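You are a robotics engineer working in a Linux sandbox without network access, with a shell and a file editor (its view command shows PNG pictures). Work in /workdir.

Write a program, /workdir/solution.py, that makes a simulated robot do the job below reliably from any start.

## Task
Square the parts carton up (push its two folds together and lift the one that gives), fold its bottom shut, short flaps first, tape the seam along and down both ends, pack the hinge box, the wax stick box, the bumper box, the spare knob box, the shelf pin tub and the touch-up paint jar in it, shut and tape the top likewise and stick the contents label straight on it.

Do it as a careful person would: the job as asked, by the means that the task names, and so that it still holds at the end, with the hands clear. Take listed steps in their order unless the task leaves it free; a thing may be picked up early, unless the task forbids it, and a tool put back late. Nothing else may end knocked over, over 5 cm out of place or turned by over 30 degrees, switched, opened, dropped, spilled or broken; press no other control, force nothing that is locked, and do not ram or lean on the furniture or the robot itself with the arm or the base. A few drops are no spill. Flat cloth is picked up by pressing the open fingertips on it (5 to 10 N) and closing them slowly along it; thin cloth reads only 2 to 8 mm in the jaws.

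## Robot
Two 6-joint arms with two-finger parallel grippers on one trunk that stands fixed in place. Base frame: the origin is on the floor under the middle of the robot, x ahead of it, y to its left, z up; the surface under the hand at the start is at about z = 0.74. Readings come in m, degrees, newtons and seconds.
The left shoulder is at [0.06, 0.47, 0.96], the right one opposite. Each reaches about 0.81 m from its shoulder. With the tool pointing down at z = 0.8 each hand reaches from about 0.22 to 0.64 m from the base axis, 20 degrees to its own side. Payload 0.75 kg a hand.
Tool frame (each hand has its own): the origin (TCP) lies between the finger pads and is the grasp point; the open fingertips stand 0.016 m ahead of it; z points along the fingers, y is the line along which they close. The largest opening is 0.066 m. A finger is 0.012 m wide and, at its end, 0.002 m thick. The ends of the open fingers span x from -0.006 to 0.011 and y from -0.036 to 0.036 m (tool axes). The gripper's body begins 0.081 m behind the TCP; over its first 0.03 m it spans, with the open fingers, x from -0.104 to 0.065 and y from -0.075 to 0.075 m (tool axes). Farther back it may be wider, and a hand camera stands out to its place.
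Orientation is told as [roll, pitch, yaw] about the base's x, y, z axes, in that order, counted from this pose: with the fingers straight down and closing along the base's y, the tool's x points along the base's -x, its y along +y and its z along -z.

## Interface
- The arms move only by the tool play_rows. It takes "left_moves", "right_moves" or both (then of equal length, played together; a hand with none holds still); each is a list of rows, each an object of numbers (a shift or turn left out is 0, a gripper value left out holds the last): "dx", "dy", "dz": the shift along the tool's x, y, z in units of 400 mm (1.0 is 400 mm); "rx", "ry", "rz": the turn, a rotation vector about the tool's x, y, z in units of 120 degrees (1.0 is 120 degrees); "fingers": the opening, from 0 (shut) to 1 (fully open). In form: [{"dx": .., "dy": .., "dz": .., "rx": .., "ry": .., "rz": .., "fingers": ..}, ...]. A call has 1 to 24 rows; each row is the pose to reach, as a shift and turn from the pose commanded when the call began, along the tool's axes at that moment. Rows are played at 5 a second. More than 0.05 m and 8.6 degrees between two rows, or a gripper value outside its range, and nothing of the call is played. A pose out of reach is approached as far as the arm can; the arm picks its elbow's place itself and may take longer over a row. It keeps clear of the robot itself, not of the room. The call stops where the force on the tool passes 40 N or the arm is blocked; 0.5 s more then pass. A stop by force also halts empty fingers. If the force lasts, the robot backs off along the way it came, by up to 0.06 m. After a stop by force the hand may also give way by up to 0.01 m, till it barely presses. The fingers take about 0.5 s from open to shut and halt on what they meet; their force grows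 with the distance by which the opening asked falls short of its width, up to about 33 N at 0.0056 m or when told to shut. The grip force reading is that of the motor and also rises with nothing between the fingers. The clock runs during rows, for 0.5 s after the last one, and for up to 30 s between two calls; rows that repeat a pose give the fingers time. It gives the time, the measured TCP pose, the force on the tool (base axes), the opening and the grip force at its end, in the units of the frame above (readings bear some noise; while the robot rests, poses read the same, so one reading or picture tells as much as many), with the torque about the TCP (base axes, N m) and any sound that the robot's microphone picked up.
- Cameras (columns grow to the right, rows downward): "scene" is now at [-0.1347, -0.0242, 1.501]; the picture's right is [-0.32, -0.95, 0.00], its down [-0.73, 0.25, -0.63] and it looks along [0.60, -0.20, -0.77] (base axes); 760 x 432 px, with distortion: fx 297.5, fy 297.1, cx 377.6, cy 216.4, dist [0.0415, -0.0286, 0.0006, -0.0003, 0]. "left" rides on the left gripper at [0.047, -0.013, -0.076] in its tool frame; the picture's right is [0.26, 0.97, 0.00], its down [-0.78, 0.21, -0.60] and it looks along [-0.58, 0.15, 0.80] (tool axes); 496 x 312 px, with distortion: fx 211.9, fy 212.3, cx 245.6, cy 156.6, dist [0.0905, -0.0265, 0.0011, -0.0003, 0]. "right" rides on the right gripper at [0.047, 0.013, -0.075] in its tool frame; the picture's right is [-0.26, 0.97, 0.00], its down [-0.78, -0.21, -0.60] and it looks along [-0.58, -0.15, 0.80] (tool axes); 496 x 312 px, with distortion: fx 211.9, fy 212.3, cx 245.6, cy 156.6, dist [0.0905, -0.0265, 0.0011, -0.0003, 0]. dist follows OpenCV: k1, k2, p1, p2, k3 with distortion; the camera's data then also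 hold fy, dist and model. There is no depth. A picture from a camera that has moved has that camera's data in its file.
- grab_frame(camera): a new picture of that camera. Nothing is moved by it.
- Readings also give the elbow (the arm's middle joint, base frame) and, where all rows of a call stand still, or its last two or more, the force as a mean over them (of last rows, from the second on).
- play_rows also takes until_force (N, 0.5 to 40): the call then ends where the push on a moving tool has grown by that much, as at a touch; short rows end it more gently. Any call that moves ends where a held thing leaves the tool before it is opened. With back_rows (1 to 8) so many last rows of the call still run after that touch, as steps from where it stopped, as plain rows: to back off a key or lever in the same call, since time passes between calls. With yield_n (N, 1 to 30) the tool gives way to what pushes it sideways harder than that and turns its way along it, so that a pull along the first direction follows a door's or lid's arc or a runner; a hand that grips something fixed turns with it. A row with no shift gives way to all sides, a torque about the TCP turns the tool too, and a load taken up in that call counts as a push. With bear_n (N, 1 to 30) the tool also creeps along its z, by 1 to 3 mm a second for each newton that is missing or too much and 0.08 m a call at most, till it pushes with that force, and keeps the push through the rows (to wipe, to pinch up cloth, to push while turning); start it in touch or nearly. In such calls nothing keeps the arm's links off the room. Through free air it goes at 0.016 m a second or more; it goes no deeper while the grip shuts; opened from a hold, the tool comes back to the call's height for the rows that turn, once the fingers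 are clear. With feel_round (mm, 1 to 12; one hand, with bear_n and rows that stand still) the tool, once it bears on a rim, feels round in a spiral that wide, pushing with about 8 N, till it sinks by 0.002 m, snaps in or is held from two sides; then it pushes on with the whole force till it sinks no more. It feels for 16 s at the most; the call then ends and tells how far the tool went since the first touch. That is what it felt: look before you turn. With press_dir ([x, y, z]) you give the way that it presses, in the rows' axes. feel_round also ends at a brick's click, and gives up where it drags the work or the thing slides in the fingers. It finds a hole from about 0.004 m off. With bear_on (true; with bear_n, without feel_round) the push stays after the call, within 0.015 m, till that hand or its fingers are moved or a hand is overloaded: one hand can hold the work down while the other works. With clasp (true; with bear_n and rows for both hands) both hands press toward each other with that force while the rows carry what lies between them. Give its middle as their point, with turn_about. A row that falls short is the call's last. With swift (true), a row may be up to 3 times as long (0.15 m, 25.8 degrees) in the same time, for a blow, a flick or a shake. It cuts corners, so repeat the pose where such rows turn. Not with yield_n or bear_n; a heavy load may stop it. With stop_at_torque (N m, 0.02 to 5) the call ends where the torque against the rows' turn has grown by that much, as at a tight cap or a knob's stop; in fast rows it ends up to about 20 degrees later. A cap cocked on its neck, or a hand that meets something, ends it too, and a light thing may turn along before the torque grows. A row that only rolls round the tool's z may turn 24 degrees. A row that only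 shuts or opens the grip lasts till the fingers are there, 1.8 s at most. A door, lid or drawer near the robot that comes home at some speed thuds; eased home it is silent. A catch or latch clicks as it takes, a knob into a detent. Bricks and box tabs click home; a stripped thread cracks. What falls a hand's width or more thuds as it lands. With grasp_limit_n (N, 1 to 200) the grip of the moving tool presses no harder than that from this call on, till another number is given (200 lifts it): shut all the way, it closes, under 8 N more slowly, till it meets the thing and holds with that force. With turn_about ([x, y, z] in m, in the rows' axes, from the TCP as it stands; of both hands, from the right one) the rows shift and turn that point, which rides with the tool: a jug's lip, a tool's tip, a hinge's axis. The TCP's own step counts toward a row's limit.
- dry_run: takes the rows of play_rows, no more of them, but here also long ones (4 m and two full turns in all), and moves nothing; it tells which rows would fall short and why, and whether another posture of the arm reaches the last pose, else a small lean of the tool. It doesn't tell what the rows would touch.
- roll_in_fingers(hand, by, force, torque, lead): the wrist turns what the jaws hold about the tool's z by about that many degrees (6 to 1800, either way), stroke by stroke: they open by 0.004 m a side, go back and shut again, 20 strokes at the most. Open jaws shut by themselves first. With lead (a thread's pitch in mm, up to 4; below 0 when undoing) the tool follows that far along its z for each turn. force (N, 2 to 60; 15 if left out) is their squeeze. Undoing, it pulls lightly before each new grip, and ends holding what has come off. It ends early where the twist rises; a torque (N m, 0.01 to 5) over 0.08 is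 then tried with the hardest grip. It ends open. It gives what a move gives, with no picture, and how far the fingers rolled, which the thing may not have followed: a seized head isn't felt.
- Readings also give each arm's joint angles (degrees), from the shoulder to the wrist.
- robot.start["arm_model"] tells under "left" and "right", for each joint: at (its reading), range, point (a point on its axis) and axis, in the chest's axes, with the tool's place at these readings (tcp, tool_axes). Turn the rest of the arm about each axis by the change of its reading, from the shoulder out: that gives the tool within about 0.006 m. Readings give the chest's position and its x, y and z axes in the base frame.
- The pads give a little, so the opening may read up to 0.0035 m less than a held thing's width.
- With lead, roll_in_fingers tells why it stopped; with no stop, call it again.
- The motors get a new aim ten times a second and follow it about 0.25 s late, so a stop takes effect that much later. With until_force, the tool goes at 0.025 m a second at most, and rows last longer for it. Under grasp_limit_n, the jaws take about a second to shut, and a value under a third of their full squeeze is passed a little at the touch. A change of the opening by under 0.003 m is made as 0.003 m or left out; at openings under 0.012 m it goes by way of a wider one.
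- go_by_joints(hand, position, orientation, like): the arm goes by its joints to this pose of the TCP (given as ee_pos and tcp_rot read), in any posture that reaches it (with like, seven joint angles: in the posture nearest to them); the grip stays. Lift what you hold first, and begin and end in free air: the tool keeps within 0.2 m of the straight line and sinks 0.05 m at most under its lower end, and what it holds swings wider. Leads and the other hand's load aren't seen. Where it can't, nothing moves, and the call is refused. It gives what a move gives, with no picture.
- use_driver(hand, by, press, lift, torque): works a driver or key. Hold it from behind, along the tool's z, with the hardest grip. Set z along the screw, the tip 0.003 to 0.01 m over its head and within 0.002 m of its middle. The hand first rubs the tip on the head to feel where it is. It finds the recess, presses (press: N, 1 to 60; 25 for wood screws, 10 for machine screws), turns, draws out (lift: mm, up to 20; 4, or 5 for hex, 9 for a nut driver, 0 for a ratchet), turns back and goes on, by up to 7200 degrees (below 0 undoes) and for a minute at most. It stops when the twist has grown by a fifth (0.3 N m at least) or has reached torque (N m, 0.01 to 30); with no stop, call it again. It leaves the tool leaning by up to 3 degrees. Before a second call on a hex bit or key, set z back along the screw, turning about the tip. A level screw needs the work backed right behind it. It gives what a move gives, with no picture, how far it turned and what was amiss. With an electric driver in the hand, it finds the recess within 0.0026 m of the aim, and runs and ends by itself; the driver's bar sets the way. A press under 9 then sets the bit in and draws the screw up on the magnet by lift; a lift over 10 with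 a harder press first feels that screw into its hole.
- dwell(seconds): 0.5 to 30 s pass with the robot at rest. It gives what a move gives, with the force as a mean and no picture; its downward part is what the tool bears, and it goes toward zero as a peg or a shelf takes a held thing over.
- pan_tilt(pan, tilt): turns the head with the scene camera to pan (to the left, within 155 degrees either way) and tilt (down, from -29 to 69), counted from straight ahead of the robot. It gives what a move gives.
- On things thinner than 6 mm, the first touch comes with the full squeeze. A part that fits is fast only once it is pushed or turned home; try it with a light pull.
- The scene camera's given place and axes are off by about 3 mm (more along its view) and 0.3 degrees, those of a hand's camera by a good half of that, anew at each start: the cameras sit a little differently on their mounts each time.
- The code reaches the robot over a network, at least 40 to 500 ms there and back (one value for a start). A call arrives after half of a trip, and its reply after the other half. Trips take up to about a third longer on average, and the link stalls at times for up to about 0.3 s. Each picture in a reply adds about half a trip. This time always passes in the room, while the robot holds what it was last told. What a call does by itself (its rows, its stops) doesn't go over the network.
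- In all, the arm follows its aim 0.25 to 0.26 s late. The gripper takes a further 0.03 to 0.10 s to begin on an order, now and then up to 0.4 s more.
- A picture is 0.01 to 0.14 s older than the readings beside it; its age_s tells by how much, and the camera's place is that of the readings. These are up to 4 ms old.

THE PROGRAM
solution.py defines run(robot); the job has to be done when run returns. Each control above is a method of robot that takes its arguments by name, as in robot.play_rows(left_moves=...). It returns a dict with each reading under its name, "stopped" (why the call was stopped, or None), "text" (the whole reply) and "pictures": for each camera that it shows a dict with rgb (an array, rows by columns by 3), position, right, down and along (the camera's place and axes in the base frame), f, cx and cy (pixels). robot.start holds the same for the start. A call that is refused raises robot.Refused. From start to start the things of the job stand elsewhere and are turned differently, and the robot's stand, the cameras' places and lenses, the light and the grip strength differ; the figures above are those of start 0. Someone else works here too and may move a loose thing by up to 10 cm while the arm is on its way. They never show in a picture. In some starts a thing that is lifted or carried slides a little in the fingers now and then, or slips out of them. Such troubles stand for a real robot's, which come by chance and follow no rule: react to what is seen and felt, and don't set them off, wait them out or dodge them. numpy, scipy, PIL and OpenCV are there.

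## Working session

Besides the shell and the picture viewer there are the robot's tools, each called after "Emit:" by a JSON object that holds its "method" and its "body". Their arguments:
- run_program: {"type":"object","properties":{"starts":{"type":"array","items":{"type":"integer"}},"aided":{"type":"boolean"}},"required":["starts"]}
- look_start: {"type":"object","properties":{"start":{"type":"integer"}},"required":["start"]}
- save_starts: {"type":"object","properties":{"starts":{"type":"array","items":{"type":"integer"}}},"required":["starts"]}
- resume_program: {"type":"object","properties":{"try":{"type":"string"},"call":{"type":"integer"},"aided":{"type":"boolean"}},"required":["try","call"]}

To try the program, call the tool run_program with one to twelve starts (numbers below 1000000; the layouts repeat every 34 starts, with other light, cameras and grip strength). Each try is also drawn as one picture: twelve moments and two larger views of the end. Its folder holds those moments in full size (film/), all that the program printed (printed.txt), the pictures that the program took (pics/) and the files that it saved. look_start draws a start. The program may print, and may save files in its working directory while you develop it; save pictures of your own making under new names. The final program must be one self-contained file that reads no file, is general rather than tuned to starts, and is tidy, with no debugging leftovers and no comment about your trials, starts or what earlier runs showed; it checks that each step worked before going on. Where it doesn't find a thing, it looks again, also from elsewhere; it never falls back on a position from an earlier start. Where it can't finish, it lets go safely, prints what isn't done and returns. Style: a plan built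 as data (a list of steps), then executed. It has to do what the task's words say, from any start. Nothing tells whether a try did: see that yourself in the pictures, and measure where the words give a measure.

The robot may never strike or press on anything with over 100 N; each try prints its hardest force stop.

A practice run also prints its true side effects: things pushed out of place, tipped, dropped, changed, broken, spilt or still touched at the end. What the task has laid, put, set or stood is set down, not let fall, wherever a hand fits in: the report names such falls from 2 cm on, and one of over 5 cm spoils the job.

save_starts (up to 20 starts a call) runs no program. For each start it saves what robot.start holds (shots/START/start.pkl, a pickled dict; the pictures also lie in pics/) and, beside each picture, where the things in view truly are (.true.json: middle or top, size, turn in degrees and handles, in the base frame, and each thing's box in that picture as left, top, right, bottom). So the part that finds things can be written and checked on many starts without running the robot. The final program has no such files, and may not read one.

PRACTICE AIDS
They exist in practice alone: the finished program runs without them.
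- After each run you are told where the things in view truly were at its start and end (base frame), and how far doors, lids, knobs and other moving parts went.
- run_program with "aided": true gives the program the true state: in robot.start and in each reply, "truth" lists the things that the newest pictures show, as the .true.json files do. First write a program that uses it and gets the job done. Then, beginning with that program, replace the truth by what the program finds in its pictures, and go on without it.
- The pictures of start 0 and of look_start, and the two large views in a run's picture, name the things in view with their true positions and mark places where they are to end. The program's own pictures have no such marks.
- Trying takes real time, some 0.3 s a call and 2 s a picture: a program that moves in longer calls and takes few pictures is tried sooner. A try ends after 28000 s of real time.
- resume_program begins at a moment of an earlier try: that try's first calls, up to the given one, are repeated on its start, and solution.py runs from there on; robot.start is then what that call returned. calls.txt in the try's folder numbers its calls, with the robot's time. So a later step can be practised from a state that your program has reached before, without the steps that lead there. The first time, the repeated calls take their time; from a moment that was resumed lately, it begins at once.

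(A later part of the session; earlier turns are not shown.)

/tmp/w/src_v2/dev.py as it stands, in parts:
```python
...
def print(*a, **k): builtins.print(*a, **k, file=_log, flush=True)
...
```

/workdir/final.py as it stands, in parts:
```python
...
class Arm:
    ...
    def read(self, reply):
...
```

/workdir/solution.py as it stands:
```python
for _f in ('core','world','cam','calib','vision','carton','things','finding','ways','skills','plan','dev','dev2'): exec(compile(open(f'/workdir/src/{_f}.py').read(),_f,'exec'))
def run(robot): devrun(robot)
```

```bash
cd /workdir && sed -n 1,470p src/skills.py | cut -c1-200
```

```text
# ---------------------------------------------------------------- getting one's bearings

class Surveyor(Planner):
    lifted = cramped = False
    doubted = None

    def __init__(self, robot):
        super().__init__(robot)
        self.head, self.items, self.packed, self.carried = None, {}, [], {}
        self.carton = self.placed = self.placed_for = None
        self.awkward, self.lost = dict.fromkeys(ITEMS, 0), set(ITEMS)

    def scene(self, pan=-10, tilt=52):
        if self.head != (pan, tilt):
            self.call("pan_tilt", pan=pan, tilt=tilt)
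            self.call("dwell", seconds=0.5)
            self.head = pan, tilt
        return self.look("scene")

    def rest(self, *hands):
        """Take the arms out of the head camera's view, unless they hold or press something."""
        for hand in hands or HANDS:
            busy = self.held[hand] is not None or self.arm[hand].push.any()
            if not busy and np.linalg.norm(self.target(hand)[0] - REST[hand][0]) > 0.03:
                self.transfer(hand, ik(hand, *REST[hand]))

    def calibrate(self):
        """Find the errors of the joints, mounts and cameras from views of the taped rectangle."""
        self.swing(REST, {L: 1, R: 1})
        shots = [("scene", self.scene(*head), None) for head in ((-50, 58), (15, 50), (-20, 52))]
        mark = find_mark(shots[-1][1])
        for hand in HANDS:
            for p, angles in CALIBRATION_POSES[hand]:
                self.swing({hand: (vec(*p), aim(*angles))})
                self.call("dwell", seconds=0.5)
                shots.append((hand, self.picture(hand), self.arm[hand].q))
            self.swing({hand: REST[hand]})
        fit, support = fit_calibration(shots, mark)
        print(support, fit["mark"])  # DEV
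        if min(support[L], support[R]) < 3:
            raise Trouble("the hand cameras see too little of the marked work place")
        self.use_calibration(fit)

    def use_calibration(self, fit):
        self.fit = fit  # DEV
        MOUNT.update(fit["mount"])
        self.camera_fix, self.mark = fit["camera"], vec(*fit["mark"], TABLE)
        for hand, arm in self.arm.items():
            arm.goal, arm.offset = arm.goal + fit["offset"][hand], fit["offset"][hand]
        self.things["next work place"] = [block(self.mark + vec(0.32, 1.0, 0.14), (0.2, 0.7, 0.28)),
                                          block(self.mark + vec(0.15, 0.935, 0.035), (0.125, 0.67, 0.07))]

    def map_bench(self):
        self.rest()
        views = [self.scene(35), self.scene(10)]
        self.clutter = Clutter(views, self.mark)
        return views[-1]

    def survey(self):
        """Find all the things of the job, and the bare places on the bench."""
        view = self.map_bench()
        self.things["card"] = [find_card(view, self.mark)]
        self.see_feeder()
        self.note_items(view, ITEMS)
        self.see_gun()
        self.see_flat()
        self.look_for_lost()

    def search(self, what, find, fit, pans):
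        """Find a thing with the head camera, if need be from other directions and with the arms out of the way."""
        for pan, least in zip(pans, (0.72, 0.66, 0.6)):
            view = self.scene(pan)
            thing, score = find(view)
            thing, share = fit(thing, [view])
            check(self, what, thing, score, share)  # DEV
            if score > 0.3 and share > least:
                return thing
            self.rest()
        raise Trouble(f"cannot find the {what}")

    def see_feeder(self):
        self.feeder = self.search("label", lambda view: find_label(view, (0.35, self.mark[1] + 0.17), (0.8, self.mark[1] + 0.65)),
                                  fit_label, (0, 10, -10))
        self.things.update(feeder=self.feeder.blocks(), label=self.feeder.label_blocks())
        return self.feeder

    def see_gun(self):
        self.gun = self.search("tape gun", lambda view: find_gun(view, (0.18, -1.05), (0.85, self.mark[1] - 0.1)), fit_gun, (-35, -45, -25))
        self.things["gun"] = self.gun.blocks()
        return self.gun

    def see_flat(self):
        """Find the carton lying flat or, once its fold has been lifted, opened by any angle."""
        def find(view):
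            flat, score = find_flat(view, (0.12, -0.85), (0.8, 0.2))
            return flat, max(score, self.lifted)

        def fit(flat, views):
            tubes = [seek_carton(lying_tube(self.flat, angle), *views) for angle in (85, 65, 45, 18) if self.lifted]
            return best_fit([fit_flat(flat, views)] + [(flattened(tube), share - 0.06) for tube, share in tubes if tube.shear < 83])

        self.flat = self.search("carton", find, fit, (-20, -30, -10))
        self.things["carton"] = (self.flat if self.flat.angle < 10 else lying_tube(self.flat, self.flat.angle)).blocks()
        return self.flat

    def note_item(self, item):
        self.items[item.name], self.things[item.name] = item, item.blocks()

    def all_but(self, name):
        """The blocks of the things that an item on the bench can neither be in nor on."""
        K = self.carton
        inside = [block(K.centre, (LENGTH, WIDTH, HEIGHT), rot(Z, K.yaw))] if K and K.stance == UPRIGHT else []
        return self.blocks((name, "robot", "bench", "label", "carton")) + inside

    def note_items(self, view, names, least=0.15):
        """Note where the picture shows the items, unless they are seen, or may be hidden, where they are known to be."""
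        for name in names:
            known = None if name in self.lost else self.items[name]
            item, sure = find_item(name, view, self.mark + vec(-0.18, -0.05, 0), (0.72, 0.8), self.all_but(name))
            check(self, name, item, sure, filling(known, view) if known else -1)  # DEV
            if known is not None and (np.linalg.norm(item.foot - known.foot) < 0.012 or likeness(known, view) > min(sure, 0.45)
                                      or view.sees(known.points(), self.blocks((name, "bench"))).mean() < 0.4):
                continue
            if sure > (0.3 if item.round else least):
                self.note_item(item)
                self.lost.discard(name)

    def look_for_lost(self):
        """The left hand's camera looks from above for the items that the head camera does not show."""
        for y in (self.mark[1] + 0.36, 0.45, self.mark[1] + 0.15):
            if self.lost:
                view = self.view_from(L, vec(0.34, y, 1.1), vec(0.42, y, TABLE))
                self.note_items(view, [name for name in ITEMS if name in self.lost], 0.3)
        if self.lost:
            raise Trouble(f"cannot find the {min(self.lost)}")


# ---------------------------------------------------------------- moving the items

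class Handler(Surveyor):
    @staticmethod
    def pick_way(item, grip):
        p, axes = placed(grip, item.foot, rot(Z, item.yaw))
        return [(p - back * axes[:, 2], axes) for back in (0.08, 0.035, 0)] + [(p + 0.06 * Z, axes)]

    def rate_grip(self, hand, item, grip):
        return self.rate(hand, self.pick_way(item, grip), item.fingers(0.02), (item.name, "bench"))

    def ranked_grips(self, hand, item, grips):
        """(rating, the item as seen from the end that is gripped, grip), best first."""
        options = [(min(self.rate_grip(hand, held, grip), 0.014) - 0.004 * (1 + grip[1][2, 2]) - 0.02 * (1 - grip[1][1, 1])
                    - 0.00001 * abs(wrap(held.yaw)), held, grip) for held in item.symmetries() for grip in grips]
        return sorted(options, key=lambda option: -option[0])

    def see_item(self, hand, known):
        """Find an item with a hand's camera, near where it is known to be."""
        view = self.look(hand)
        seen, sure = find_item(known.name, view, known.foot - 0.13, known.foot + 0.13, self.all_but(known.name))
        check(self, known.name, seen, sure, filling(known, view))  # DEV
        if (sure < 0.25 or np.linalg.norm(seen.foot - known.foot) > 0.04) and filling(known, view) > 0.7:
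            seen = Item(known.name, known.foot, known.yaw, known.size)
        elif sure < 0.2:
            self.lost.add(known.name)
            raise Missing(f"the {known.name} is not where it was")
        self.note_item(seen)
        self.lost.discard(known.name)
        return seen

    def pick(self, hand, name, choose):
        """Pick an item up; choose(item) gives the item as it is to be gripped, and the grip.

        If the camera does not show the item between the fingers, they stay open; at the next try they feel for it."""
        for _ in range(4):
            item, grip = choose(self.items[name])
            self.make_ready(hand, self.pick_way(item, grip), 1)
            self.settle(hand)
            seen = self.see_item(hand, self.items[name])
            seen.yaw = item.yaw + (0 if item.round else wrap(seen.yaw - item.yaw, 90 if name == KNOB else 180))
            if np.linalg.norm(seen.foot - item.foot) < 0.012 and abs(seen.yaw - item.yaw) < 12:
                break
        else:
            raise Trouble(f"the {name} does not keep its place")
        _, near, at, up = self.pick_way(seen, grip)
        slant = seen.size[1] * (1 / grip[1][1, 1] - 1) * 1.6
        self.go(hand, *near, fingers=seen.fingers(0.02 + slant))
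        self.settle(hand)
        if not self.go(hand, *at, step=0.012):
            self.go(hand, *raised(at, 0.004), step=0.012)
        self.settle(hand, 0.003, 1)
        show(self, hand, 'pick')  # DEV
        there = self.doubted == name or filling(seen, self.look(hand)) > 0.45; print('  there', name, there)
        width, self.doubted = (self.grip(hand, 0), None) if there else (0.0, name)
        print('  width', width)  # DEV
        if not min(seen.size[:2 if seen.round else 3]) - 0.0035 - 0.002 * seen.round < width < seen.size[1] + 0.006 + slant:
            self.grip(hand, 1)
            self.go(hand, *up)
            raise Trouble(f"the fingers missed the {name}")
        del self.things[name]
        self.held[hand], self.arm[hand].load, self.carried[hand] = seen.balls(grip), (0.6, np.zeros(3)), (seen, grip)
        self.go(hand, *up, step=0.02)
        self.check_holding(hand)
        return seen, grip

    def check_holding(self, hand):
        if self.arm[hand].opening < 0.012:
            self.let_go(hand)
            raise Slipped(f"something slipped out of the {hand} hand")

    def lower(self, hand, pose):
        """Set what the hand holds down at the pose; after a stop the arm may have backed off, so it goes down again, less far."""
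        if not any(self.go(hand, *raised(pose, up), step=0.007) for up in (0, 0.004, 0.009)):
            self.go(hand, *raised(pose, 0.016), step=0.007)

    def set_down(self, hand, item, grip):
        hover, near, at, up = self.pick_way(item, grip)
        self.make_ready(hand, [up, at, hover])
        self.go(hand, *raised(at, 0.015))
        self.settle(hand)
        self.check_holding(hand)
        self.lower(hand, raised(at, -0.002))
        self.let_go(hand)
        self.grip(hand, (self.arm[hand].opening + 0.014) / FULL_OPENING)
        self.trace({hand: [near, hover]})
        self.note_item(item)

    def can_be_packed(self, item):
        return self.ranked_grips(L, item, packing_grips(item)[:1])[0][0] > 0.006

    def free_spot(self, hand, item, grip, places, yaws, margin, suits):
        """The item at the first of the places where it can be set down, and which suits it."""
        stack = stacked(self.blocks((item.name, "bench")))
        for place in places:
            for yaw in yaws:
                spot = Item(item.name, place, yaw, item.size)
                outline = np.vstack([spot.points(), place + np.outer((1, -1), heading(yaw + 90)) * (item.size[1] / 2 + 0.009)])
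                if (self.clutter.room(outline) > margin and distances(outline, stack).min() > 0.025
                        and self.rate_grip(hand, spot, grip) > 0.008 and suits(spot)):
                    return spot
        return None

    def move_item(self, hand, name, grips, *where):
        """Bring an item to a free spot; the arguments after its grips are those of free_spot."""
        spots = []

        def choose(item):
            for rating, held, grip in self.ranked_grips(hand, item, grips(item))[:8]:
                spots.append(rating > 0.002 - 0.003 * min(self.awkward[name], 3) and self.free_spot(hand, held, grip, *where))
                if spots[-1]:
                    print('  grip', hand, round(rating, 4), round(held.yaw), turn_of(grip[1] @ DOWN).round(), spots[-1].foot, spots[-1].yaw)  # DEV
                    return held, grip
            self.awkward[name] += 1
            raise OutOfReach(f"the {hand} hand finds no grip on the {name}")

        _, grip = self.pick(hand, name, choose)
        self.set_down(hand, spots[-1], grip)

    def aside(self):
        """The items that stand out of the way of the work on the carton."""
        return [item for item in self.items.values() if item.foot[1] > 0.30]

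    def leaves_all_in_reach(self, spot):
        known, self.things[spot.name] = self.things[spot.name], spot.blocks()
        near = [item for item in self.aside() if item.name != spot.name and np.linalg.norm(item.foot - spot.foot) < 0.17]
        good = all(map(self.can_be_packed, [spot] + near))
        self.things[spot.name] = known
        return good

    def bring_nearer(self, name):
        """Bring an item that the left hand cannot take well to the middle of the bench."""
        self.map_bench()
        item = self.items[name]
        ways = [(R, square_grips, 0.004), (L, slanting_grips, 0), (R, slanting_grips, 0)]
        hand, grips, _ = max(ways, key=lambda way: self.ranked_grips(way[0], item, way[1](item))[0][0] + way[2])
        middle = vec(0.36, 0.02, TABLE) if hand == R else vec(0.42, 0.1, TABLE)
        places = sorted((middle + vec(x, y, 0) for x in np.arange(-0.08, 0.14, 0.02) for y in np.arange(-0.1, 0.16, 0.02)),
                        key=lambda p: np.linalg.norm(p - middle))
        self.move_item(hand, name, grips, places, (0, 180, 40, -140, -45, 135, 90, -90), 0.012,
                       lambda spot: self.ranked_grips(L, spot, square_grips(spot))[0][0] > 0.01)
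        if hand == R:
            self.rest(R)

    def set_aside(self, name, suits):
        item = self.items[name]
        if self.ranked_grips(L, item, square_grips(item))[0][0] < 0.007:
            self.bring_nearer(name)
        places = [vec(x, y, TABLE) for x in np.arange(0.28, 0.54, 0.015) for y in np.arange(0.315, 0.72, 0.005)]
        places = sorted((p for p in places if self.clutter.room([p]) > 0.03), key=lambda p: 0.03 * p[1] + 0.01 * p[0] - self.clutter.room([p]))
        self.move_item(L, name, square_grips, places, (0, 180), 0.003, suits)

    def clear_one(self):
        """Set aside the nearest item that is in the way of the work on the carton."""
        waiting = [item for item in self.items.values() if item not in self.aside()]
        if waiting:
            nearest = min(waiting, key=lambda item: (self.awkward[item.name], np.linalg.norm(item.foot - MOUNT[L][0])))
            self.set_aside(nearest.name, self.leaves_all_in_reach)
            self.note_items(self.scene(10), [item.name for item in self.items.values() if item not in self.aside()])


# ---------------------------------------------------------------- squaring and carrying the carton

NOT_CARTON = ("carton", "bench")
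CLASP_FINGERS, SHUT = {L: 0, R: 0.85}, {L: 0, R: 0}


class Erector(Handler):
    def note_carton(self, carton):
        self.carton, self.things["carton"] = carton, carton.blocks()
        return carton

    def see_carton(self):
        for pan, least in ((-10, 0.8), (-10, 0.8), (5, 0.78), (-25, 0.76)):
            carton, share = seek_carton(self.carton, self.scene(pan))
            check(self, "carton", carton, share)  # DEV
            if share > least:
                return self.note_carton(carton)
            self.rest()
        raise Trouble(f"cannot find the carton {self.carton.stance}")

    def get_ready(self, see, ways, fingers):
        """Bring the hands to the first poses of ways(thing), and again if the thing has been moved meanwhile."""
        thing = see()
        for _ in range(4):
            planned = ways(thing)
            for hand in planned:
                self.make_ready(hand, planned[hand], fingers[hand])
            thing = see()
            if all(np.linalg.norm(ways(thing)[hand][0][0] - planned[hand][0][0]) < 0.012 for hand in planned):
                for hand in planned:
                    if np.linalg.norm(self.target(hand)[0] - planned[hand][0][0]) > 0.02:
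                        self.make_ready(hand, planned[hand], fingers[hand])
                return thing
        raise Trouble("the carton does not keep its place")

    def squaring_ratings(self, flat):
        tube = lying_tube(flat)
        yield self.clearance(flat.surface()) - 0.005
        yield self.clearance(Carton(flat.at(-0.145), flat.yaw, LYING, shear=-45).surface()) - 0.005
        left, right = squaring_ways(flat)
        yield self.rate(L, left, 0, NOT_CARTON)
        yield self.rate(R, sum(right, []), 1, NOT_CARTON)
        yield self.rate_both(joined(beside((tube.centre, tube.yaw, 90)), clasp(tube.centre, tube.yaw, 90)),
                             CLASP_FINGERS, NOT_CARTON)

    def slide_flat(self):
        """Drag the flat carton to where both hands can work on it."""
        rating, goal = best_of((Flat(*at) for at in places_round(0.39, -0.305, -90, (-0.048, 0.04, -0.06, 0.11), (0, 6, -6, 12, -12))),
                               self.squaring_ratings, 0.012)
        if goal is None:
            raise OutOfReach("there is no place for the flat carton that both hands can reach")
        print('  goal', goal.middle, goal.yaw)  # DEV
        for force in (10, 10, 11, 13, 15):
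            flat = self.see_flat()
            there = np.linalg.norm(flat.middle - goal.middle) < 0.008 and abs(flat.yaw - goal.yaw) < 3.5
            if flat.angle > 25 or there and min(self.squaring_ratings(flat)) > min(rating, 0.008) - 0.006:
                return
            way = press_way(self.get_ready(self.see_flat, lambda flat: {R: press_way(flat, goal)}, {R: 1}), goal, force)
            self.trace({R: way[:3]}, step=0.007)
            self.trace({R: way[3:]}, step=0.015, turn=3)
        if min(self.squaring_ratings(self.see_flat())) < -0.006:
            raise Trouble("the flat carton does not slide to its place")

    def square(self):
        """Push the folds together, lift the right one and bend the carton past the square, so that it stays open."""
        def ways(flat):
            left, right = squaring_ways(flat)
            return {L: left, R: sum(right, [])}

        if self.flat.angle > 70:
            return
        left, (push, *_) = squaring_ways(self.get_ready(self.see_flat, ways, {L: 0, R: 1}))
        self.trace({L: left[:1], R: push[:1]})
        for hand in HANDS:
            self.settle(hand)
        landed = self.trace({L: left[1:2], R: push[1:2]}, step=0.005)
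        self.trace({L: left[2:3]}, step=0.005); show(self, L)
        self.trace({R: push[2:]}, step=0.006); show(self, L); show(self, R); carton(self)
        behind = {hand: (self.target(hand)[0] - self.pose(hand)[0]) @ self.flat.along for hand in HANDS}
        if not landed or self.flat.angle < 10 and behind[L] - behind[R] < 0.006:
            self.trace({L: left[1::-1], R: push[1::-1]}, step=0.012)
            raise Trouble("the hands do not bear on the carton's folds")
        self.lifted = True
        short = max(0.0, (left[2][0] - self.pose(L)[0]) @ self.flat.along - 0.005)
        _, (_, lift, over, back) = squaring_ways(Flat(self.flat.at(-short), self.flat.yaw, self.flat.angle))
        self.trace({R: lift}, step=0.01); show(self, R); carton(self)
        self.trace({L: left[3:]}); carton(self)
        self.trace({R: over}, step=0.015); show(self, R); carton(self)
        self.call("dwell", seconds=2)
        self.trace({R: back}, step=0.015); carton(self)

    def check_square(self):
        flat = self.see_flat()
        if flat.angle <= 70:
            raise Trouble("the carton does not stay open")
        self.note_carton(lying_tube(flat, flat.angle))

    def carry_ratings(self, K, goal):
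        stages = carry_stages(K, goal)
        yield min(0.02, self.clearance(carried_surface(K, stages)) - 0.005) + max(0, 0.02 - self.clearance(K.surface()))
        ways = carry_ways(stages)
        yield min(self.reach(hand, ways[hand]) for hand in HANDS) + 0.005
        yield self.rate_both({hand: way[5:] for hand, way in ways.items()}, CLASP_FINGERS, NOT_CARTON)

    def stands_well(self, ratings):
        K, placed = self.carton, self.placed
        if ratings == self.placed_for and np.linalg.norm(K.centre - placed.centre) < 0.015 and abs(K.yaw - placed.yaw) < 5:
            return True
        return all(rating > 0.005 for rating in ratings(K))

    def see_placed_carton(self):
        K = self.see_carton()
        if not self.stands_well(self.placed_for):
            raise Trouble("the carton is not where it was put")
        return K

    def room_on_bench(self, K):
        """A rating of how far the carton keeps from the leads of the next work place."""
        return 0.008 + 0.3 * (self.clutter.bare_to - K.surface()[:, 1].max())

    def best_place(self, ratings, places, stance, anyway=False):
        """The rating of the best of the places, and the carton there; or the carton as it is, if it stands well."""
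        K = self.see_carton()
        if not anyway and not self.cramped and K.stance == stance and self.stands_well(ratings):
            return np.inf, K
        rating, goal = best_of((Carton(*at, stance, K.flaps if K.stance == stance else (0, 0)) for at in places),
                               lambda goal: one_by_one(ratings(goal), self.carry_ratings(K, goal)), 0.014)
        there = goal is not None and K.stance == stance and np.linalg.norm(goal.centre - K.centre) < 0.004 and abs(goal.yaw - K.yaw) < 2
        return rating, K if there and not anyway else goal

    def relocate(self, ratings, rating, goal):
        if rating < -0.004:
            raise OutOfReach("there is no place for the carton that both hands can reach")
        if goal is not self.carton:
            print('  goal', goal.centre, goal.yaw)  # DEV
            self.carry(goal)
        self.placed, self.placed_for, self.cramped = goal, ratings, False

    def carry(self, goal):
        """Clasp the carton between both hands, lift it, turn it about its length and set it down at the goal."""
        K = self.get_ready(self.see_carton, lambda K: carry_ways(carry_stages(K, goal)), CLASP_FINGERS)
        (first, *over, last), force = carry_stages(K, goal), CARRIES[K.stance, goal.stance].force
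        self.trace(clasp(*first, gap=0.014))
        for hand in HANDS:
            self.settle(hand)
        self.trace(joined(clasp(*first, gap=0.001), clasp(*first, force=force)), step=0.007); show(self, L); show(self, R); carton(self)
        self.trace(clasp(*over[0], force=force), step=0.015); box_truth(self)
        self.trace(joined(*(clasp(*stage, force=force) for stage in over[1:])), step=0.015, turn=5); show(self, L); show(self, R); box_truth(self)
        self.trace(clasp(last[0] + 0.012 * Z, *last[1:], force=force), step=0.015)
        self.trace(clasp(last[0] - 0.004 * Z, *last[1:], force=force), step=0.006)
        self.note_carton(goal)
        skew = 0.0
        for _ in range(3 if goal.stance == ON_FLAPS and goal.flaps[0] < 30 else 0):
            if abs(self.see_carton().shear) < 1.2:
                break
            skew = np.clip(skew + self.carton.shear, -8, 8)
            self.trace(clasp(*last, force=force, skew=skew))
        self.trace(joined(clasp(*last, skew=skew), clasp(*last, gap=0.012, skew=skew), beside(last)), step=0.008)
        self.see_carton()


# ---------------------------------------------------------------- shutting and taping

FOLD_TO = {"short": 140, "long": 86}


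class Sealer(Erector):
    jammed = gun_home = taped = None
    tape_force = 6
```

```bash
cd /workdir && sed -n 470,910p src/skills.py | cut -c1-200
```

```text
    def closing_ratings(self, K):
        """Among other things the elbow should stay bent: in a stretched arm, the joints' friction reads as a great force."""
        yield self.clearance(K.surface()) - 0.005
        way = sum(tape_ways(K, GUN_GRIP), [])
        yield self.reach(R, way) - 0.005
        yield 0.001 * (min(np.degrees(ik(R, *pose[:2])[2] - ELBOW_LEAN) for pose in way) - 42)
        yield self.rate(L, side_hold_way(K), 0, NOT_CARTON)
        holding = arm_balls(L, ik(L, *side_hold_way(K)[-1][:2]), 0)
        yield min(gap_between(holding, arm_balls(R, q, 0.022, GUN_HELD)) for q in postures_for(R, way[8:])[0][1][::2]) - 0.003
        held, self.held[R] = self.held[R], GUN_HELD
        rating = min(self.rate(R, part, 0.33, NOT_CARTON + ("gun",)) + spare for part, spare in ((way[:5], 0.016), (way[4:], 0)))
        self.held[R] = held
        yield rating
        yield self.rate(L, hold_way(K), 1, NOT_CARTON)
        for kind, angle in FOLD_TO.items():
            yield self.rate_both(flap_ways(K, kind, -20, angle), SHUT, NOT_CARTON)

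    def bring_to_closing_place(self, stance):
        places = places_round(0.378, -0.125, -64, (-0.048, 0.03, -0.06, 0.035), (0, -4, 4, 8, -7))
        sheared = stance == ON_FLAPS and self.jammed == "short"
        self.relocate(self.closing_ratings, *self.best_place(self.closing_ratings, places, stance, sheared))

    def lag(self, hand):
        """How far the hand is from where it should be."""
        return float(np.linalg.norm(self.pose(hand)[0] - self.target(hand)[0]))

    def fold(self, kind):
        """Fold a pair of flaps far enough for their creases to set, and let them spring back."""
        if self.carton.flaps[1] > 30:
            return
        top, self.jammed = FOLD_TO[kind], None
        K = self.get_ready(self.see_placed_carton, lambda K: dict(reversed(flap_ways(K, kind, -20, top).items())), SHUT)
        self.trace({hand: way[:1] for hand, way in flap_ways(K, kind, -20, top).items()})
        for hand in HANDS:
            self.settle(hand)
        for first, last in ((-20, 30), (30, 80), (80, top)):
            went = self.trace(flap_ways(K, kind, first, last), step=0.015); show(self, L); show(self, R); carton(self)
            if not went or last < 90 and max(map(self.lag, HANDS)) > (0.016 if kind == "short" else 0.026):
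                self.jammed = kind
                self.trace(flap_ways(K, kind, first, -20, 0))
                raise Trouble(f"the {kind} flaps jam")
        self.call("dwell", seconds=12 if kind == "short" else 3); carton(self)
        self.trace(flap_ways(K, kind, top, 55 if kind == "short" else 30, 0), step=0.015)
        self.trace({hand: [raised(self.target(hand), 0.05)] for hand in HANDS})
        self.note_carton(K.with_flaps(84, 0 if kind == "short" else 50))
        self.see_carton()

    def press(self, way, fingers):
        self.make_ready(L, way, fingers)
        self.settle(L)
        self.trace({L: way[1:]}, step=0.012); show(self, L, 'press'); carton(self)

    def lift_off(self, hand):
        p, axes = self.target(hand)
        self.trace({hand: [(p + 0.01 * Z, axes), (p + 0.035 * Z - 0.025 * axes[:, 2], axes)]}, step=0.008)

    def gun_ways(self, gun, grip=GUN_GRIP):
        """The ways down to the gun and up with it, with the least tilt that the wrist allows."""
        for tilt in range(6, 24, 2):
            down, up = gun_way(gun, grip, tilt), raising_way(gun, grip, tilt)
            try:
                margin, path = postures_for(R, down + up)[0]
            except OutOfReach:
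                continue
            if min(margin, *(joint_margin(q - self.arm[R].offset) for q in path)) > 2.5:
                print('  tilt', tilt)  # DEV
                return down, up
        raise OutOfReach("the right hand does not reach the tape gun")

    def take_gun(self):
        self.restore_gun()
        self.rest(R)
        gun = self.get_ready(self.see_gun, lambda gun: {R: sum(self.gun_ways(gun), [])}, {R: 0.7})
        self.settle(R)
        seen, share = fit_gun(gun, [self.look(R)]); check(self, "tape gun", seen, share)
        self.gun = seen if share > 0.5 else gun
        (above, near, at), up = self.gun_ways(self.gun)
        self.go(R, *near)
        self.settle(R)
        self.go(R, *at, step=0.015)
        self.settle(R, 0.003, 1); show(self, R, 'gun')
        width = self.grip(R, 0); print('  gun', width, self.reply['right_grip_force'])
        if not 0.014 < width < 0.036:
            self.grip(R, 0.7)
            self.go(R, *above)
            raise Trouble("the fingers missed the tape gun's handle")
        del self.things["gun"]
        self.gun_home = self.gun
        self.hold_gun(GUN_GRIP)
        self.trace({R: up[:1]}, step=0.006); show(self, R); self.look(R); true_grip(self, GUN_GRIP)
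        self.trace({R: up[1:-1]}, step=0.015); show(self, R); true_grip(self, GUN_GRIP)
        self.trace({R: up[-1:]}, step=0.015); show(self, R); true_grip(self, GUN_GRIP)

    def hold_gun(self, grip):
        self.gun_grip, self.held[R] = grip, in_tool(GUN_BALLS, grip)
        self.arm[R].load = 4.3, (vec(0.11, 0.01, 0) - grip[0]) @ grip[1]
        self.arm[R].point = (ROLLER - grip[0]) @ grip[1]

    def see_gun_in_hand(self, trust=0.3):
        """How the gun sits in the fingers. A small change is trusted only so far, as the pictures hardly tell it."""
        self.check_holding(R)
        views = [self.look(R), self.scene(-25)]
        (p, axes), share = fit_grip(GUN_RED, gun_edges, self.gun_grip, self.pose(R), views, (0.012, 0.006, 0.003))
        print('  gun grip', p, turn_of(axes @ GUN_GRIP[1].T).round(1), round(share, 2)); true_grip(self, self.gun_grip)  # DEV
        if share > 0.3:
            known, seen = (vec(p[0], *self.gun_grip[0][1:]), self.gun_grip[1]), (p, rot(Y, -2.6) @ axes)
            self.hold_gun(between(known, seen, trust if pivot_between(known, seen) < 7 else 1))
        return self.gun_grip

    def return_gun(self):
        down, up = self.gun_ways(self.gun)
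        self.make_ready(R, (down + up)[::-1])
        grip = self.see_gun_in_hand()
        down, up = self.gun_ways(self.gun, grip if pivot_between(grip, GUN_GRIP) < 15 else (grip[0], GUN_GRIP[1]))
        self.go(R, *raised(up[-2], 0.015))
        self.settle(R)
        self.trace({R: up[-2::-1]}, step=0.012); show(self, R)
        self.let_go(R)
        self.trace({R: [between(up[0], down[-1], 0.5)]})
        self.grip(R, 0.7)
        self.trace({R: down[-2::-1]})
        self.things["gun"] = self.gun.blocks()

    def see_fallen_gun(self):
        """Unless the head camera shows the gun lying on its side, the right hand's camera looks too, from above."""
        region, blocks = ((0.15, self.mark[1] - 0.55), (0.8, 0.15)), self.things["carton"]
        self.rest(R)
        views = [self.scene(-35)]
        for y in (-0.3, -0.15, -0.45, None):
            fits = [fit_gun(guess, views, blocks) for view in views for guess in guess_fallen_gun(view, *region)]
            gun, share = max(fits, key=lambda fit: fit[1] + (fit[0].roll == 0 and fit[1] > 0.85))
            print('  fallen', [(g.roll, g.spin, round(g.yaw), round(s, 2)) for g, s in sorted(fits, key=lambda fit: -fit[1])[:7]], gun.handle); check(self, "tape gun", gun, share)  # DEV
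            self.things["gun"] = gun.blocks()
            if share > (0.85 if gun.roll == 0 else 1) or len(views) > 1 and share > 0.65:
                return gun
            if y is not None:
                y = np.clip(gun.at(HUB)[1], -0.55, -0.1) if len(views) == 1 else y
                views[1:] = [self.view_from(R, vec(0.36, y - 0.06, 1.13), vec(0.42, y, TABLE))]
        raise Trouble("cannot find the tape gun")

    def righting_options(self, gun):
        """Goals and grips for the next move that brings the gun toward lying in its place: off its back, off its edge, or home."""
        rolls = {0: [0], -90: [-28], 90: [28], 180: [-105, 105]}[gun.roll]
        places = [(self.gun_home.handle, self.gun_home.yaw)] * (gun.roll == 0) + places_round(
            0.39, self.mark[1] - 0.26, -gun.spin, (-0.036, 0.06, -0.03, 0.12), (0, 20, -20))[::5]
        dip = -np.degrees(np.arcsin(gun.axes[2, 0]))
        for place, yaw in places:
            for turn, roll, flip, lean in product((0, 1), rolls, (180, 0), (0, 15, -15, 30, -30)):
                shortest = wrap(yaw - gun.yaw)
                yield Gun(place, gun.yaw + shortest - turn * np.copysign(360, shortest), roll, gun.spin), aim(gun.yaw, 90 + dip + lean, flip)

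    def righting_ratings(self, gun, goal, axes):
        down, along, away, guns = righting_way(gun, goal, axes)
        swept = np.vstack([each.at(GUN_HULL[::3]) for each in guns])
        stack = stacked(self.blocks(("gun", "bench")))
        yield distances(swept, stack).min() + max(0, 0.02 - distances(gun.at(GUN_HULL), stack).min())
        yield min(each.at(HUB)[1] for each in guns) - self.mark[1] + 0.43
        yield self.rate(R, down + along + away, 0.8, ("gun", "bench"))

    def restore_gun(self):
        """See that the gun lies as it did; if it has fallen, turn it onto its side and bring it back."""
        for _ in range(7 if self.gun_home else 0):
            gun, home = self.see_fallen_gun(), self.gun_home
            if gun.roll == 0 and np.linalg.norm(gun.at(HUB) - home.at(HUB)) < 0.03 and abs(wrap(gun.yaw - home.yaw)) < 12:
                self.gun_home = None
                return
            rating, move = best_of(self.righting_options(gun), lambda move: self.righting_ratings(gun, *move), 0.008)
            if rating < -0.005:
                break
            print('  righting', move[0].handle, move[0].yaw, move[0].roll, turn_of(move[1] @ DOWN).round())  # DEV
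            down, along, away, _ = righting_way(gun, *move)
            self.make_ready(R, down + along + away, 1)
            self.settle(R)
            self.trace({R: down[1:]}, step=0.015)
            if self.grip(R, 0) > 0.012:
                print('  gun', self.arm[R].opening)  # DEV
                self.arm[R].load = 4.3, np.zeros(3)
                self.trace({R: along}, step=0.015, turn=4); show(self, R)
            else:
                away = down[-2::-1]
            self.let_go(R)
            self.grip(R, 1)
            self.trace({R: away}, step=0.012)
            self.things["gun"] = move[0].blocks()
        if self.gun_home:
            raise Trouble("the tape gun is not back in its place")

    def roll(self, way):
        for point in way:
            self.trace({R: [point]}, step=0.01); print(self.n, gun_true(self, self.carton, self.gun_grip))
        if not self.arm[R].push.any():
            self.settle(R)

    def start_strip(self, K):
        """Roll the tape up the far wall; once its end sticks, it is heard ripping off the roll."""
        grip = self.see_gun_in_hand(0.75)
        if (pivot_between(grip, GUN_GRIP) > 15 or np.linalg.norm(grip[0] - GUN_GRIP[0]) > 0.02
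                or self.reach(R, sum(tape_ways(K, grip), [])) < 0.002):
            raise Trouble("the tape gun has turned in the fingers")
        for force in (self.tape_force, 11):
            approach, up, over, on, *_ = tape_ways(K, grip, force)
            self.roll(approach)
            self.heard = ""
            self.roll(up)
            if "rip" in self.heard:
                self.roll(over)
                self.roll(on)
                return
        raise Trouble("the tape does not stick")

    def finish_strip(self, K):
        ways = tape_ways(K, self.see_gun_in_hand(), self.tape_force)[4:]
        if self.reach(R, sum(ways, [])) < 0.002:
            raise Trouble("the tape gun has turned in the fingers")
        for way in ways:
            self.roll(way)

    def tape(self):
        """The left hand holds the flaps shut until the tape does, and then steadies the carton."""
        K = self.see_placed_carton()
        if self.taped == K.stance:
            return
        self.rest(L)
        self.take_gun()
        way = sum(tape_ways(K, self.gun_grip), [])
        self.glide(R, way[0])
        self.make_ready(R, way)
        K = self.get_ready(self.see_placed_carton, lambda K: {L: hold_way(K)}, {L: 1})
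        self.press(hold_way(K), 1)
        self.note_carton(K.with_flaps(90, 90))
        K = self.see_carton()
        self.start_strip(K)
        self.lift_off(L)
        self.press(side_hold_way(K), 0)
        self.finish_strip(K)
        self.taped = K.stance
        self.lift_off(L)
        self.return_gun()

    def check_tape(self):
        """Each hand's camera looks at its end of the strip."""
        self.rest(L)
        K = self.see_carton()
        for hand, side in ((R, 1), (L, -1)):
            view = self.view_from(hand, K.at(side * 0.27, 0, 0.12), K.at(side * 0.1, 0, -0.02))
            places = [(side * along, 0.002) for along in (0.01, 0.04, 0.07, 0.1)] + [(side * 0.124, up) for up in (-0.012, -0.022, -0.032)]
            print('  tape', [round(tape_contrast(view, K, side * .124, -d / 100), 1) for d in range(1, 8)])  # DEV
            if any(tape_contrast(view, K, *place) < 0.15 for place in places):
                self.taped, self.tape_force = None, min(self.tape_force + 1.5, 8)
                raise Trouble("the tape does not run along the whole seam and down both ends")


# ---------------------------------------------------------------- packing and labelling

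class Packer(Sealer):
    def rate_berth(self, K, item, grip):
        return self.rate(L, packing_way(K, item, grip), item.fingers(0.01), NOT_CARTON + (item.name,))

    def packing_ratings(self, K):
        yield self.clearance(K.surface()) - 0.005
        yield self.room_on_bench(K)
        for item, worths in self.waiting:
            yield max(min(self.rate_berth(K, item, grip), worth) for grip, worth in zip(packing_grips(item), worths))
        stage = carry_stages(K, K)[0]
        yield self.rate_both(joined(beside(stage), clasp(*stage)), CLASP_FINGERS, NOT_CARTON)

    def grip_worths(self, item):
        """A packing grip counts for little if the item would first have to be moved for it, and need not be for another."""
        takes = [self.ranked_grips(L, item, [grip])[0][0] > 0.002 for grip in packing_grips(item)]
        return [np.inf if take or not any(takes) else 0.003 for take in takes]

    def bring_to_packing_place(self):
        self.waiting = [(self.items[name], self.grip_worths(self.items[name])) for name in BERTHS if name not in self.packed]
        places = places_round(0.36, 0, -78, (-0.048, 0.04, -0.075, 0.05), (0, 6, -6, 12, -12, 18))
        self.relocate(self.packing_ratings, *self.best_place(self.packing_ratings, places, UPRIGHT))

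    def packing_grip(self, item):
        """The item as it is to be gripped, and the grip; None if the left hand cannot bring it from its place to its berth."""
        grips = [grip for grip in packing_grips(item) if self.rate_berth(self.carton, item, grip) > 0.002]
        options = [option for grip in grips for option in self.ranked_grips(L, item, [grip])[:1] if option[0] > 0]
        return max(options, key=lambda option: min(option[0], 0.005))[1:] if options else None

    def pack(self, name):
        def choose(item):
            choice = self.packing_grip(item)
            if choice is None:
                raise OutOfReach(f"the left hand cannot bring the {name} into the carton")
            return choice

        try:
            if self.packing_grip(self.items[name]) is None:
                self.set_aside(name, lambda spot: self.packing_grip(spot) is not None)
            self.put_in(*self.pick(L, name, choose))
        except Missing as trouble:
            print("Looking into the carton, as", trouble)
        K = self.carton
        share = share_inside(self.items[name], K, self.view_from(L, K.at(0, 0, 0.27), K.at(0, 0, -0.08))); print('  inside', share); in_carton(self, name)
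        if share < 0.55:
            raise Trouble(f"the {name} is not in the carton")
        self.things.pop(name, None)
        self.lost.discard(name)
        self.packed.append(name)

    def lower_in(self, way):
        """Lower the held item between the flaps; if something is in the way, go up again."""
        self.go(L, *way[0])
        self.settle(L)
        for pose in way[1:3]:
            if not self.go(L, *pose, step=0.012) or self.lag(L) > 0.016:
                show(self, L, 'blocked')  # DEV
                self.go(L, vec(*self.target(L)[0][:2], way[0][0][2]), way[0][1], step=0.015)
                return False
            self.settle(L, 0.002, 2); show(self, L, 'in')
        return True

    def put_in(self, item, grip):
        for inset in (0.25, 0.45, 0.05):
            K = self.get_ready(self.see_placed_carton, lambda K: {L: packing_way(K, item, grip, inset)}, {L: None})
            way = packing_way(K, item, grip, inset)
            self.check_holding(L)
            if self.lower_in(way):
                break
        else:
            raise Trouble(f"the way into the carton is blocked for the {item.name}")
        if not self.trace({L: way[3:]}, step=0.006):
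            self.lower(L, way[-1])
        self.settle(L, 0.003, 1); show(self, L, 'at')
        self.check_holding(L)
        self.let_go(L)
        self.grip(L, item.fingers(0.01))
        self.go(L, *raised(way[-1], 0.03), step=0.012)
        self.go(L, *way[0])


LABEL_TURNS = (-55, -60, -50, -65, -45, -70, -40, -35, -30, -25)
LABEL_PLACES = {L: places_round(0.355, -0.15, -56, (-0.012, 0.067, -0.09, 0.065), (-5, 0, -10, -15)),
                R: places_round(0.365, -0.1, -96, (-0.048, 0.04, -0.09, 0.11), (0, -6, 6, -12, 12))}


class Labeller(Packer):
    pincher = L

    def best_turn(self, K):
        """How well the label can be brought onto the carton, and with the fingers turned how far from its length."""
        def ratings(turn):
            yield self.rate(hand, laying_way(K, hand, turn), 0, skip)
            yield self.rate(hand, pinching_way(self.feeder, hand, turn), 0.35, skip, K.blocks()) + 0.002

        hand, skip = self.pincher, NOT_CARTON + ("label",)
        return best_of(LABEL_TURNS, ratings, 0.014)

    def label_ratings(self, K):
        presser = OTHER[self.pincher]
        yield min(self.clearance(K.surface()) - 0.005, self.room_on_bench(K))
        yield self.rate(presser, dab_way(K, presser, 0.046) + dab_way(K, presser, -0.048), 0.7, NOT_CARTON)
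        yield self.best_turn(K)[0]

    def bring_to_labelling_place(self):
        """The left hand is to lay the label on, or the right one where that reaches better."""
        self.rest()
        self.see_feeder()
        found = {}
        for self.pincher, places in LABEL_PLACES.items():
            self.placed_for = None
            found[self.pincher] = self.best_place(self.label_ratings, places, UPRIGHT)
            if found[self.pincher][0] > 0.006:
                break
        self.pincher = max(found, key=lambda hand: found[hand][0])
        self.relocate(self.label_ratings, *found[self.pincher])

    def take_label(self):
        """Put the carton where the label can be laid on it, and peel the label off the feeder."""
        if self.held[self.pincher] is not None:
            return
        self.bring_to_labelling_place()
        hand, K = self.pincher, self.see_placed_carton()
        _, self.turn = self.best_turn(K)
        print('  turn', hand, self.turn)  # DEV
        if self.turn is None:
            raise OutOfReach("the label cannot be brought onto the carton")
        feeder = self.get_ready(self.see_feeder, lambda feeder: {hand: pinching_way(feeder, hand, self.turn)}, {hand: 0.35})
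        _, near, at, *up = pinching_way(feeder, hand, self.turn)
        self.go(hand, *near)
        self.settle(hand)
        self.go(hand, *at, step=0.01)
        self.settle(hand); show(self, hand)
        self.grip(hand, 0)
        self.trace({hand: up}, step=0.008); label_true(self, K)
        del self.things["label"]
        self.held[hand] = np.array([(0, 0, 0.02, 0.01)])

    def label_pivot(self, hand):
        """How far the label has turned between the fingers."""
        p, axes = self.pose(hand)
        for pan in (-10, 5, -25):
            pivot, share = fit_hanging_label(p + 0.016 * axes[:, 2], axes @ pinch_axes(hand, 0, self.turn).T, SIDE[hand], self.scene(pan))
            print('  label pivot', pivot, share)  # DEV
            if share > 0.5:
                return pivot if abs(pivot) > 3 else 0.0
        self.let_go(hand)
        self.grip(hand, 0.35)
        raise Trouble("the label is not between the fingers")

    def lay_label(self):
        """Lay the label down; the other hand holds it there while the fingers let go."""
        hand, presser = self.pincher, OTHER[self.pincher]
        K = self.get_ready(self.see_carton, lambda K: {hand: laying_way(K, hand, self.turn)}, {hand: None}); label_true(self, K)
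        way, dab = laying_way(K, hand, self.turn - self.label_pivot(hand)), dab_way(K, presser, 0.03)
        self.go(hand, *way[1])
        self.settle(hand)
        self.trace({hand: way[2:-2]}, step=0.005); label_true(self, K); show(self, hand)
        self.make_ready(presser, dab, 0.7)
        self.settle(presser)
        self.trace({presser: dab[1:]}, step=0.01); label_true(self, K)
        self.let_go(hand)
        self.grip(hand, 0.15)
        self.trace({hand: way[-2:-1]}, step=0.004)
        self.trace({hand: way[-1:]}); label_true(self, K)

    def press_label(self):
        """Press the label on all along, and see that it lies straight on the carton."""
        K, hand = self.carton, OTHER[self.pincher]
        self.rest(self.pincher)
        if self.arm[hand].push.any():
            self.trace({hand: dab_way(K, hand, 0.03)[1:2]}, step=0.012)
        else:
            self.make_ready(hand, dab_way(K, hand, 0.046), 0.7)
        for toward in (0.046, 0, -0.025, -0.048):
            high, over, near, on = dab_way(K, hand, toward)
            self.trace({hand: [over, near, on]}, step=0.012); label_true(self, K)
            self.trace({hand: [near, over]}, step=0.012)
        self.trace({hand: [high]})
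        self.rest()
        K = self.see_carton(); label_true(self, K)
        top = K.at(0, 0, 0.002)
        label = self.search("label on the carton", lambda view: find_label(view, top - 0.12, top + 0.12, top[2], K.yaw), fit_label, (-10, 5, -25))
        print('  label at', (label.middle - top) @ rot(Z, K.yaw), label.yaw - K.yaw)  # DEV
        if abs(label.yaw - K.yaw) > 6:
            raise Trouble("the label is not straight")
```

```bash
cd /workdir && cat lint.py | head -40; grep -nE "DEV|show\(|check\(self|truth|print\(" final.py; diff /tmp/w/final_v2.py final.py | head -150
```

```text
"""undefined globals / self attributes / unused things in the dev solution"""
import ast,re,sys,builtins,symtable
files=re.search(r"\((.*?)\):",open('/workdir/solution.py').readline()).group(1).replace("'",'').split(',')
src=''.join(open(f'/workdir/src/{f}.py').read()+'\n' for f in files)+''.join(open('/workdir/solution.py').readlines()[1:])
top=symtable.symtable(src,'all','exec'); known={s.get_name() for s in top.get_symbols() if s.is_assigned() or s.is_imported() or s.is_namespace()}|set(dir(builtins))
def walk(t):
    for s in t.get_symbols():
        if s.is_global() and s.is_referenced() and s.get_name() not in known: print('undefined',s.get_name(),'in',t.get_name())
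    for c in t.get_children(): walk(c)
walk(top)
tree=ast.parse(src); attrs=set()
for n in ast.walk(tree):
    if isinstance(n,ast.FunctionDef): attrs.add(n.name)
    if isinstance(n,ast.Attribute) and isinstance(n.ctx,ast.Store): attrs.add(n.attr)
for n in ast.walk(tree):
    if isinstance(n,ast.Attribute) and isinstance(n.value,ast.Name) and n.value.id in('self','g') and n.attr not in attrs and n.attr!='__dict__': print('no attribute',n.attr,src.split('\n')[n.lineno-1].strip()[:80])
if len(sys.argv)>1:
    for n in ast.walk(tree):
        if isinstance(n,(ast.FunctionDef,ast.ClassDef)) and len(re.findall(r'\b'+n.name+r'\b',src))<2: print('unused',n.name)
print('lint done')
2575:            print("Looking into the carton, as", trouble)
2756:            print("Trouble:", trouble if isinstance(trouble, Trouble) else repr(trouble))
2805:    print("Not done: " + "; ".join(dict.fromkeys(step.what for step in left)) if left else "The carton is packed, taped and labelled.")
1399a1400
>     """Of the places that look most like the label, the one where its edges fit best: the instruction card is white too."""
1401,1403c1402,1406
<     x, score = match(view.top_view(view.tint("white"), xs, ys, level), xs, ys, border(LABEL - 0.01), border(LABEL + 0.016),
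<                      yaw + np.arange(-44, 45, 4))
<     return Feeder(x, x[2], level), score
---
>     top, yaws = view.top_view(view.tint("white"), xs, ys, level), yaw + np.arange(-44, 45, 4)
>     scores = np.array([contrast(top, 0.003, border(LABEL - 0.01), border(LABEL + 0.016), turn) for turn in yaws])
>     guesses = [(Feeder((xs[i], ys[j]), yaws[scores[:, i, j].argmax()], level), float(scores[:, i, j].max()))
>                for i, j in peaks(scores.max(0), 8, 15) or [(0, 0)]]
>     return max(guesses, key=lambda guess: guess[1] * fit_label(guess[0], [view])[1] ** 2)
1786c1789,1791
<     """Over the carton, in between the flaps (nearer to the middle by inset), down, along to the berth, down onto it."""
---
>     """Over the carton, in between the flaps (nearer to the middle by inset), down, along to the berth, down onto it.
> 
>     Over the carton a steep hand leans back a little, as the arm reaches less far up there."""
1789c1794,1795
<     return [(vec(*entry[0][:2], 0.985), entry[1]), entry] + [
---
>     lean = rot(heading(K.yaw + 90), -10 * (grip[1][2, 2] < -0.96))
>     return [(vec(*entry[0][:2], 0.985), lean @ entry[1]), entry] + [
2097c2103
<     def set_aside(self, name):
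---
>     def set_aside(self, name, suits):
2103c2109
<         self.move_item(L, name, square_grips, places, (0, 180), 0.003, self.leaves_all_in_reach)
---
>         self.move_item(L, name, square_grips, places, (0, 180), 0.003, suits)
2109c2115,2116
<             self.set_aside(min(waiting, key=lambda item: (self.awkward[item.name], np.linalg.norm(item.foot - MOUNT[L][0]))).name)
---
>             nearest = min(waiting, key=lambda item: (self.awkward[item.name], np.linalg.norm(item.foot - MOUNT[L][0])))
>             self.set_aside(nearest.name, self.leaves_all_in_reach)
2535,2536c2542,2543
<         for item in map(self.items.get, BERTHS):
<             yield max(self.rate_berth(K, item, grip) for grip in packing_grips(item))
---
>         for item, worths in self.waiting:
>             yield max(min(self.rate_berth(K, item, grip), worth) for grip, worth in zip(packing_grips(item), worths))
2539a2547,2551
>     def grip_worths(self, item):
>         """A packing grip counts for little if the item would first have to be moved for it, and need not be for another."""
>         takes = [self.ranked_grips(L, item, [grip])[0][0] > 0.002 for grip in packing_grips(item)]
>         return [np.inf if take or not any(takes) else 0.003 for take in takes]
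> 
2540a2553
>         self.waiting = [(self.items[name], self.grip_worths(self.items[name])) for name in BERTHS if name not in self.packed]
2559c2572
<                 self.set_aside(name)
---
>                 self.set_aside(name, lambda spot: self.packing_grip(spot) is not None)
2577c2590
<                 self.go(L, vec(*self.target(L)[0][:2], way[0][0][2]), step=0.015)
---
>                 self.go(L, vec(*self.target(L)[0][:2], way[0][0][2]), way[0][1], step=0.015)
2598c2611
<         self.go(L, *raised(way[-1], way[0][0][2] - way[-1][0][2]))
---
>         self.go(L, *way[0])
```

```bash
cd /workdir && cp final.py solution.py && cp final.py /tmp/w/final_v3.py && rm -rf /tmp/w/src_v3 && cp -r src /tmp/w/src_v3 && python3 -c "import ast;ast.parse(open('solution.py').read())" && python3 -c "import solution; print(len(solution.PLAN))"
```

```text
25
```

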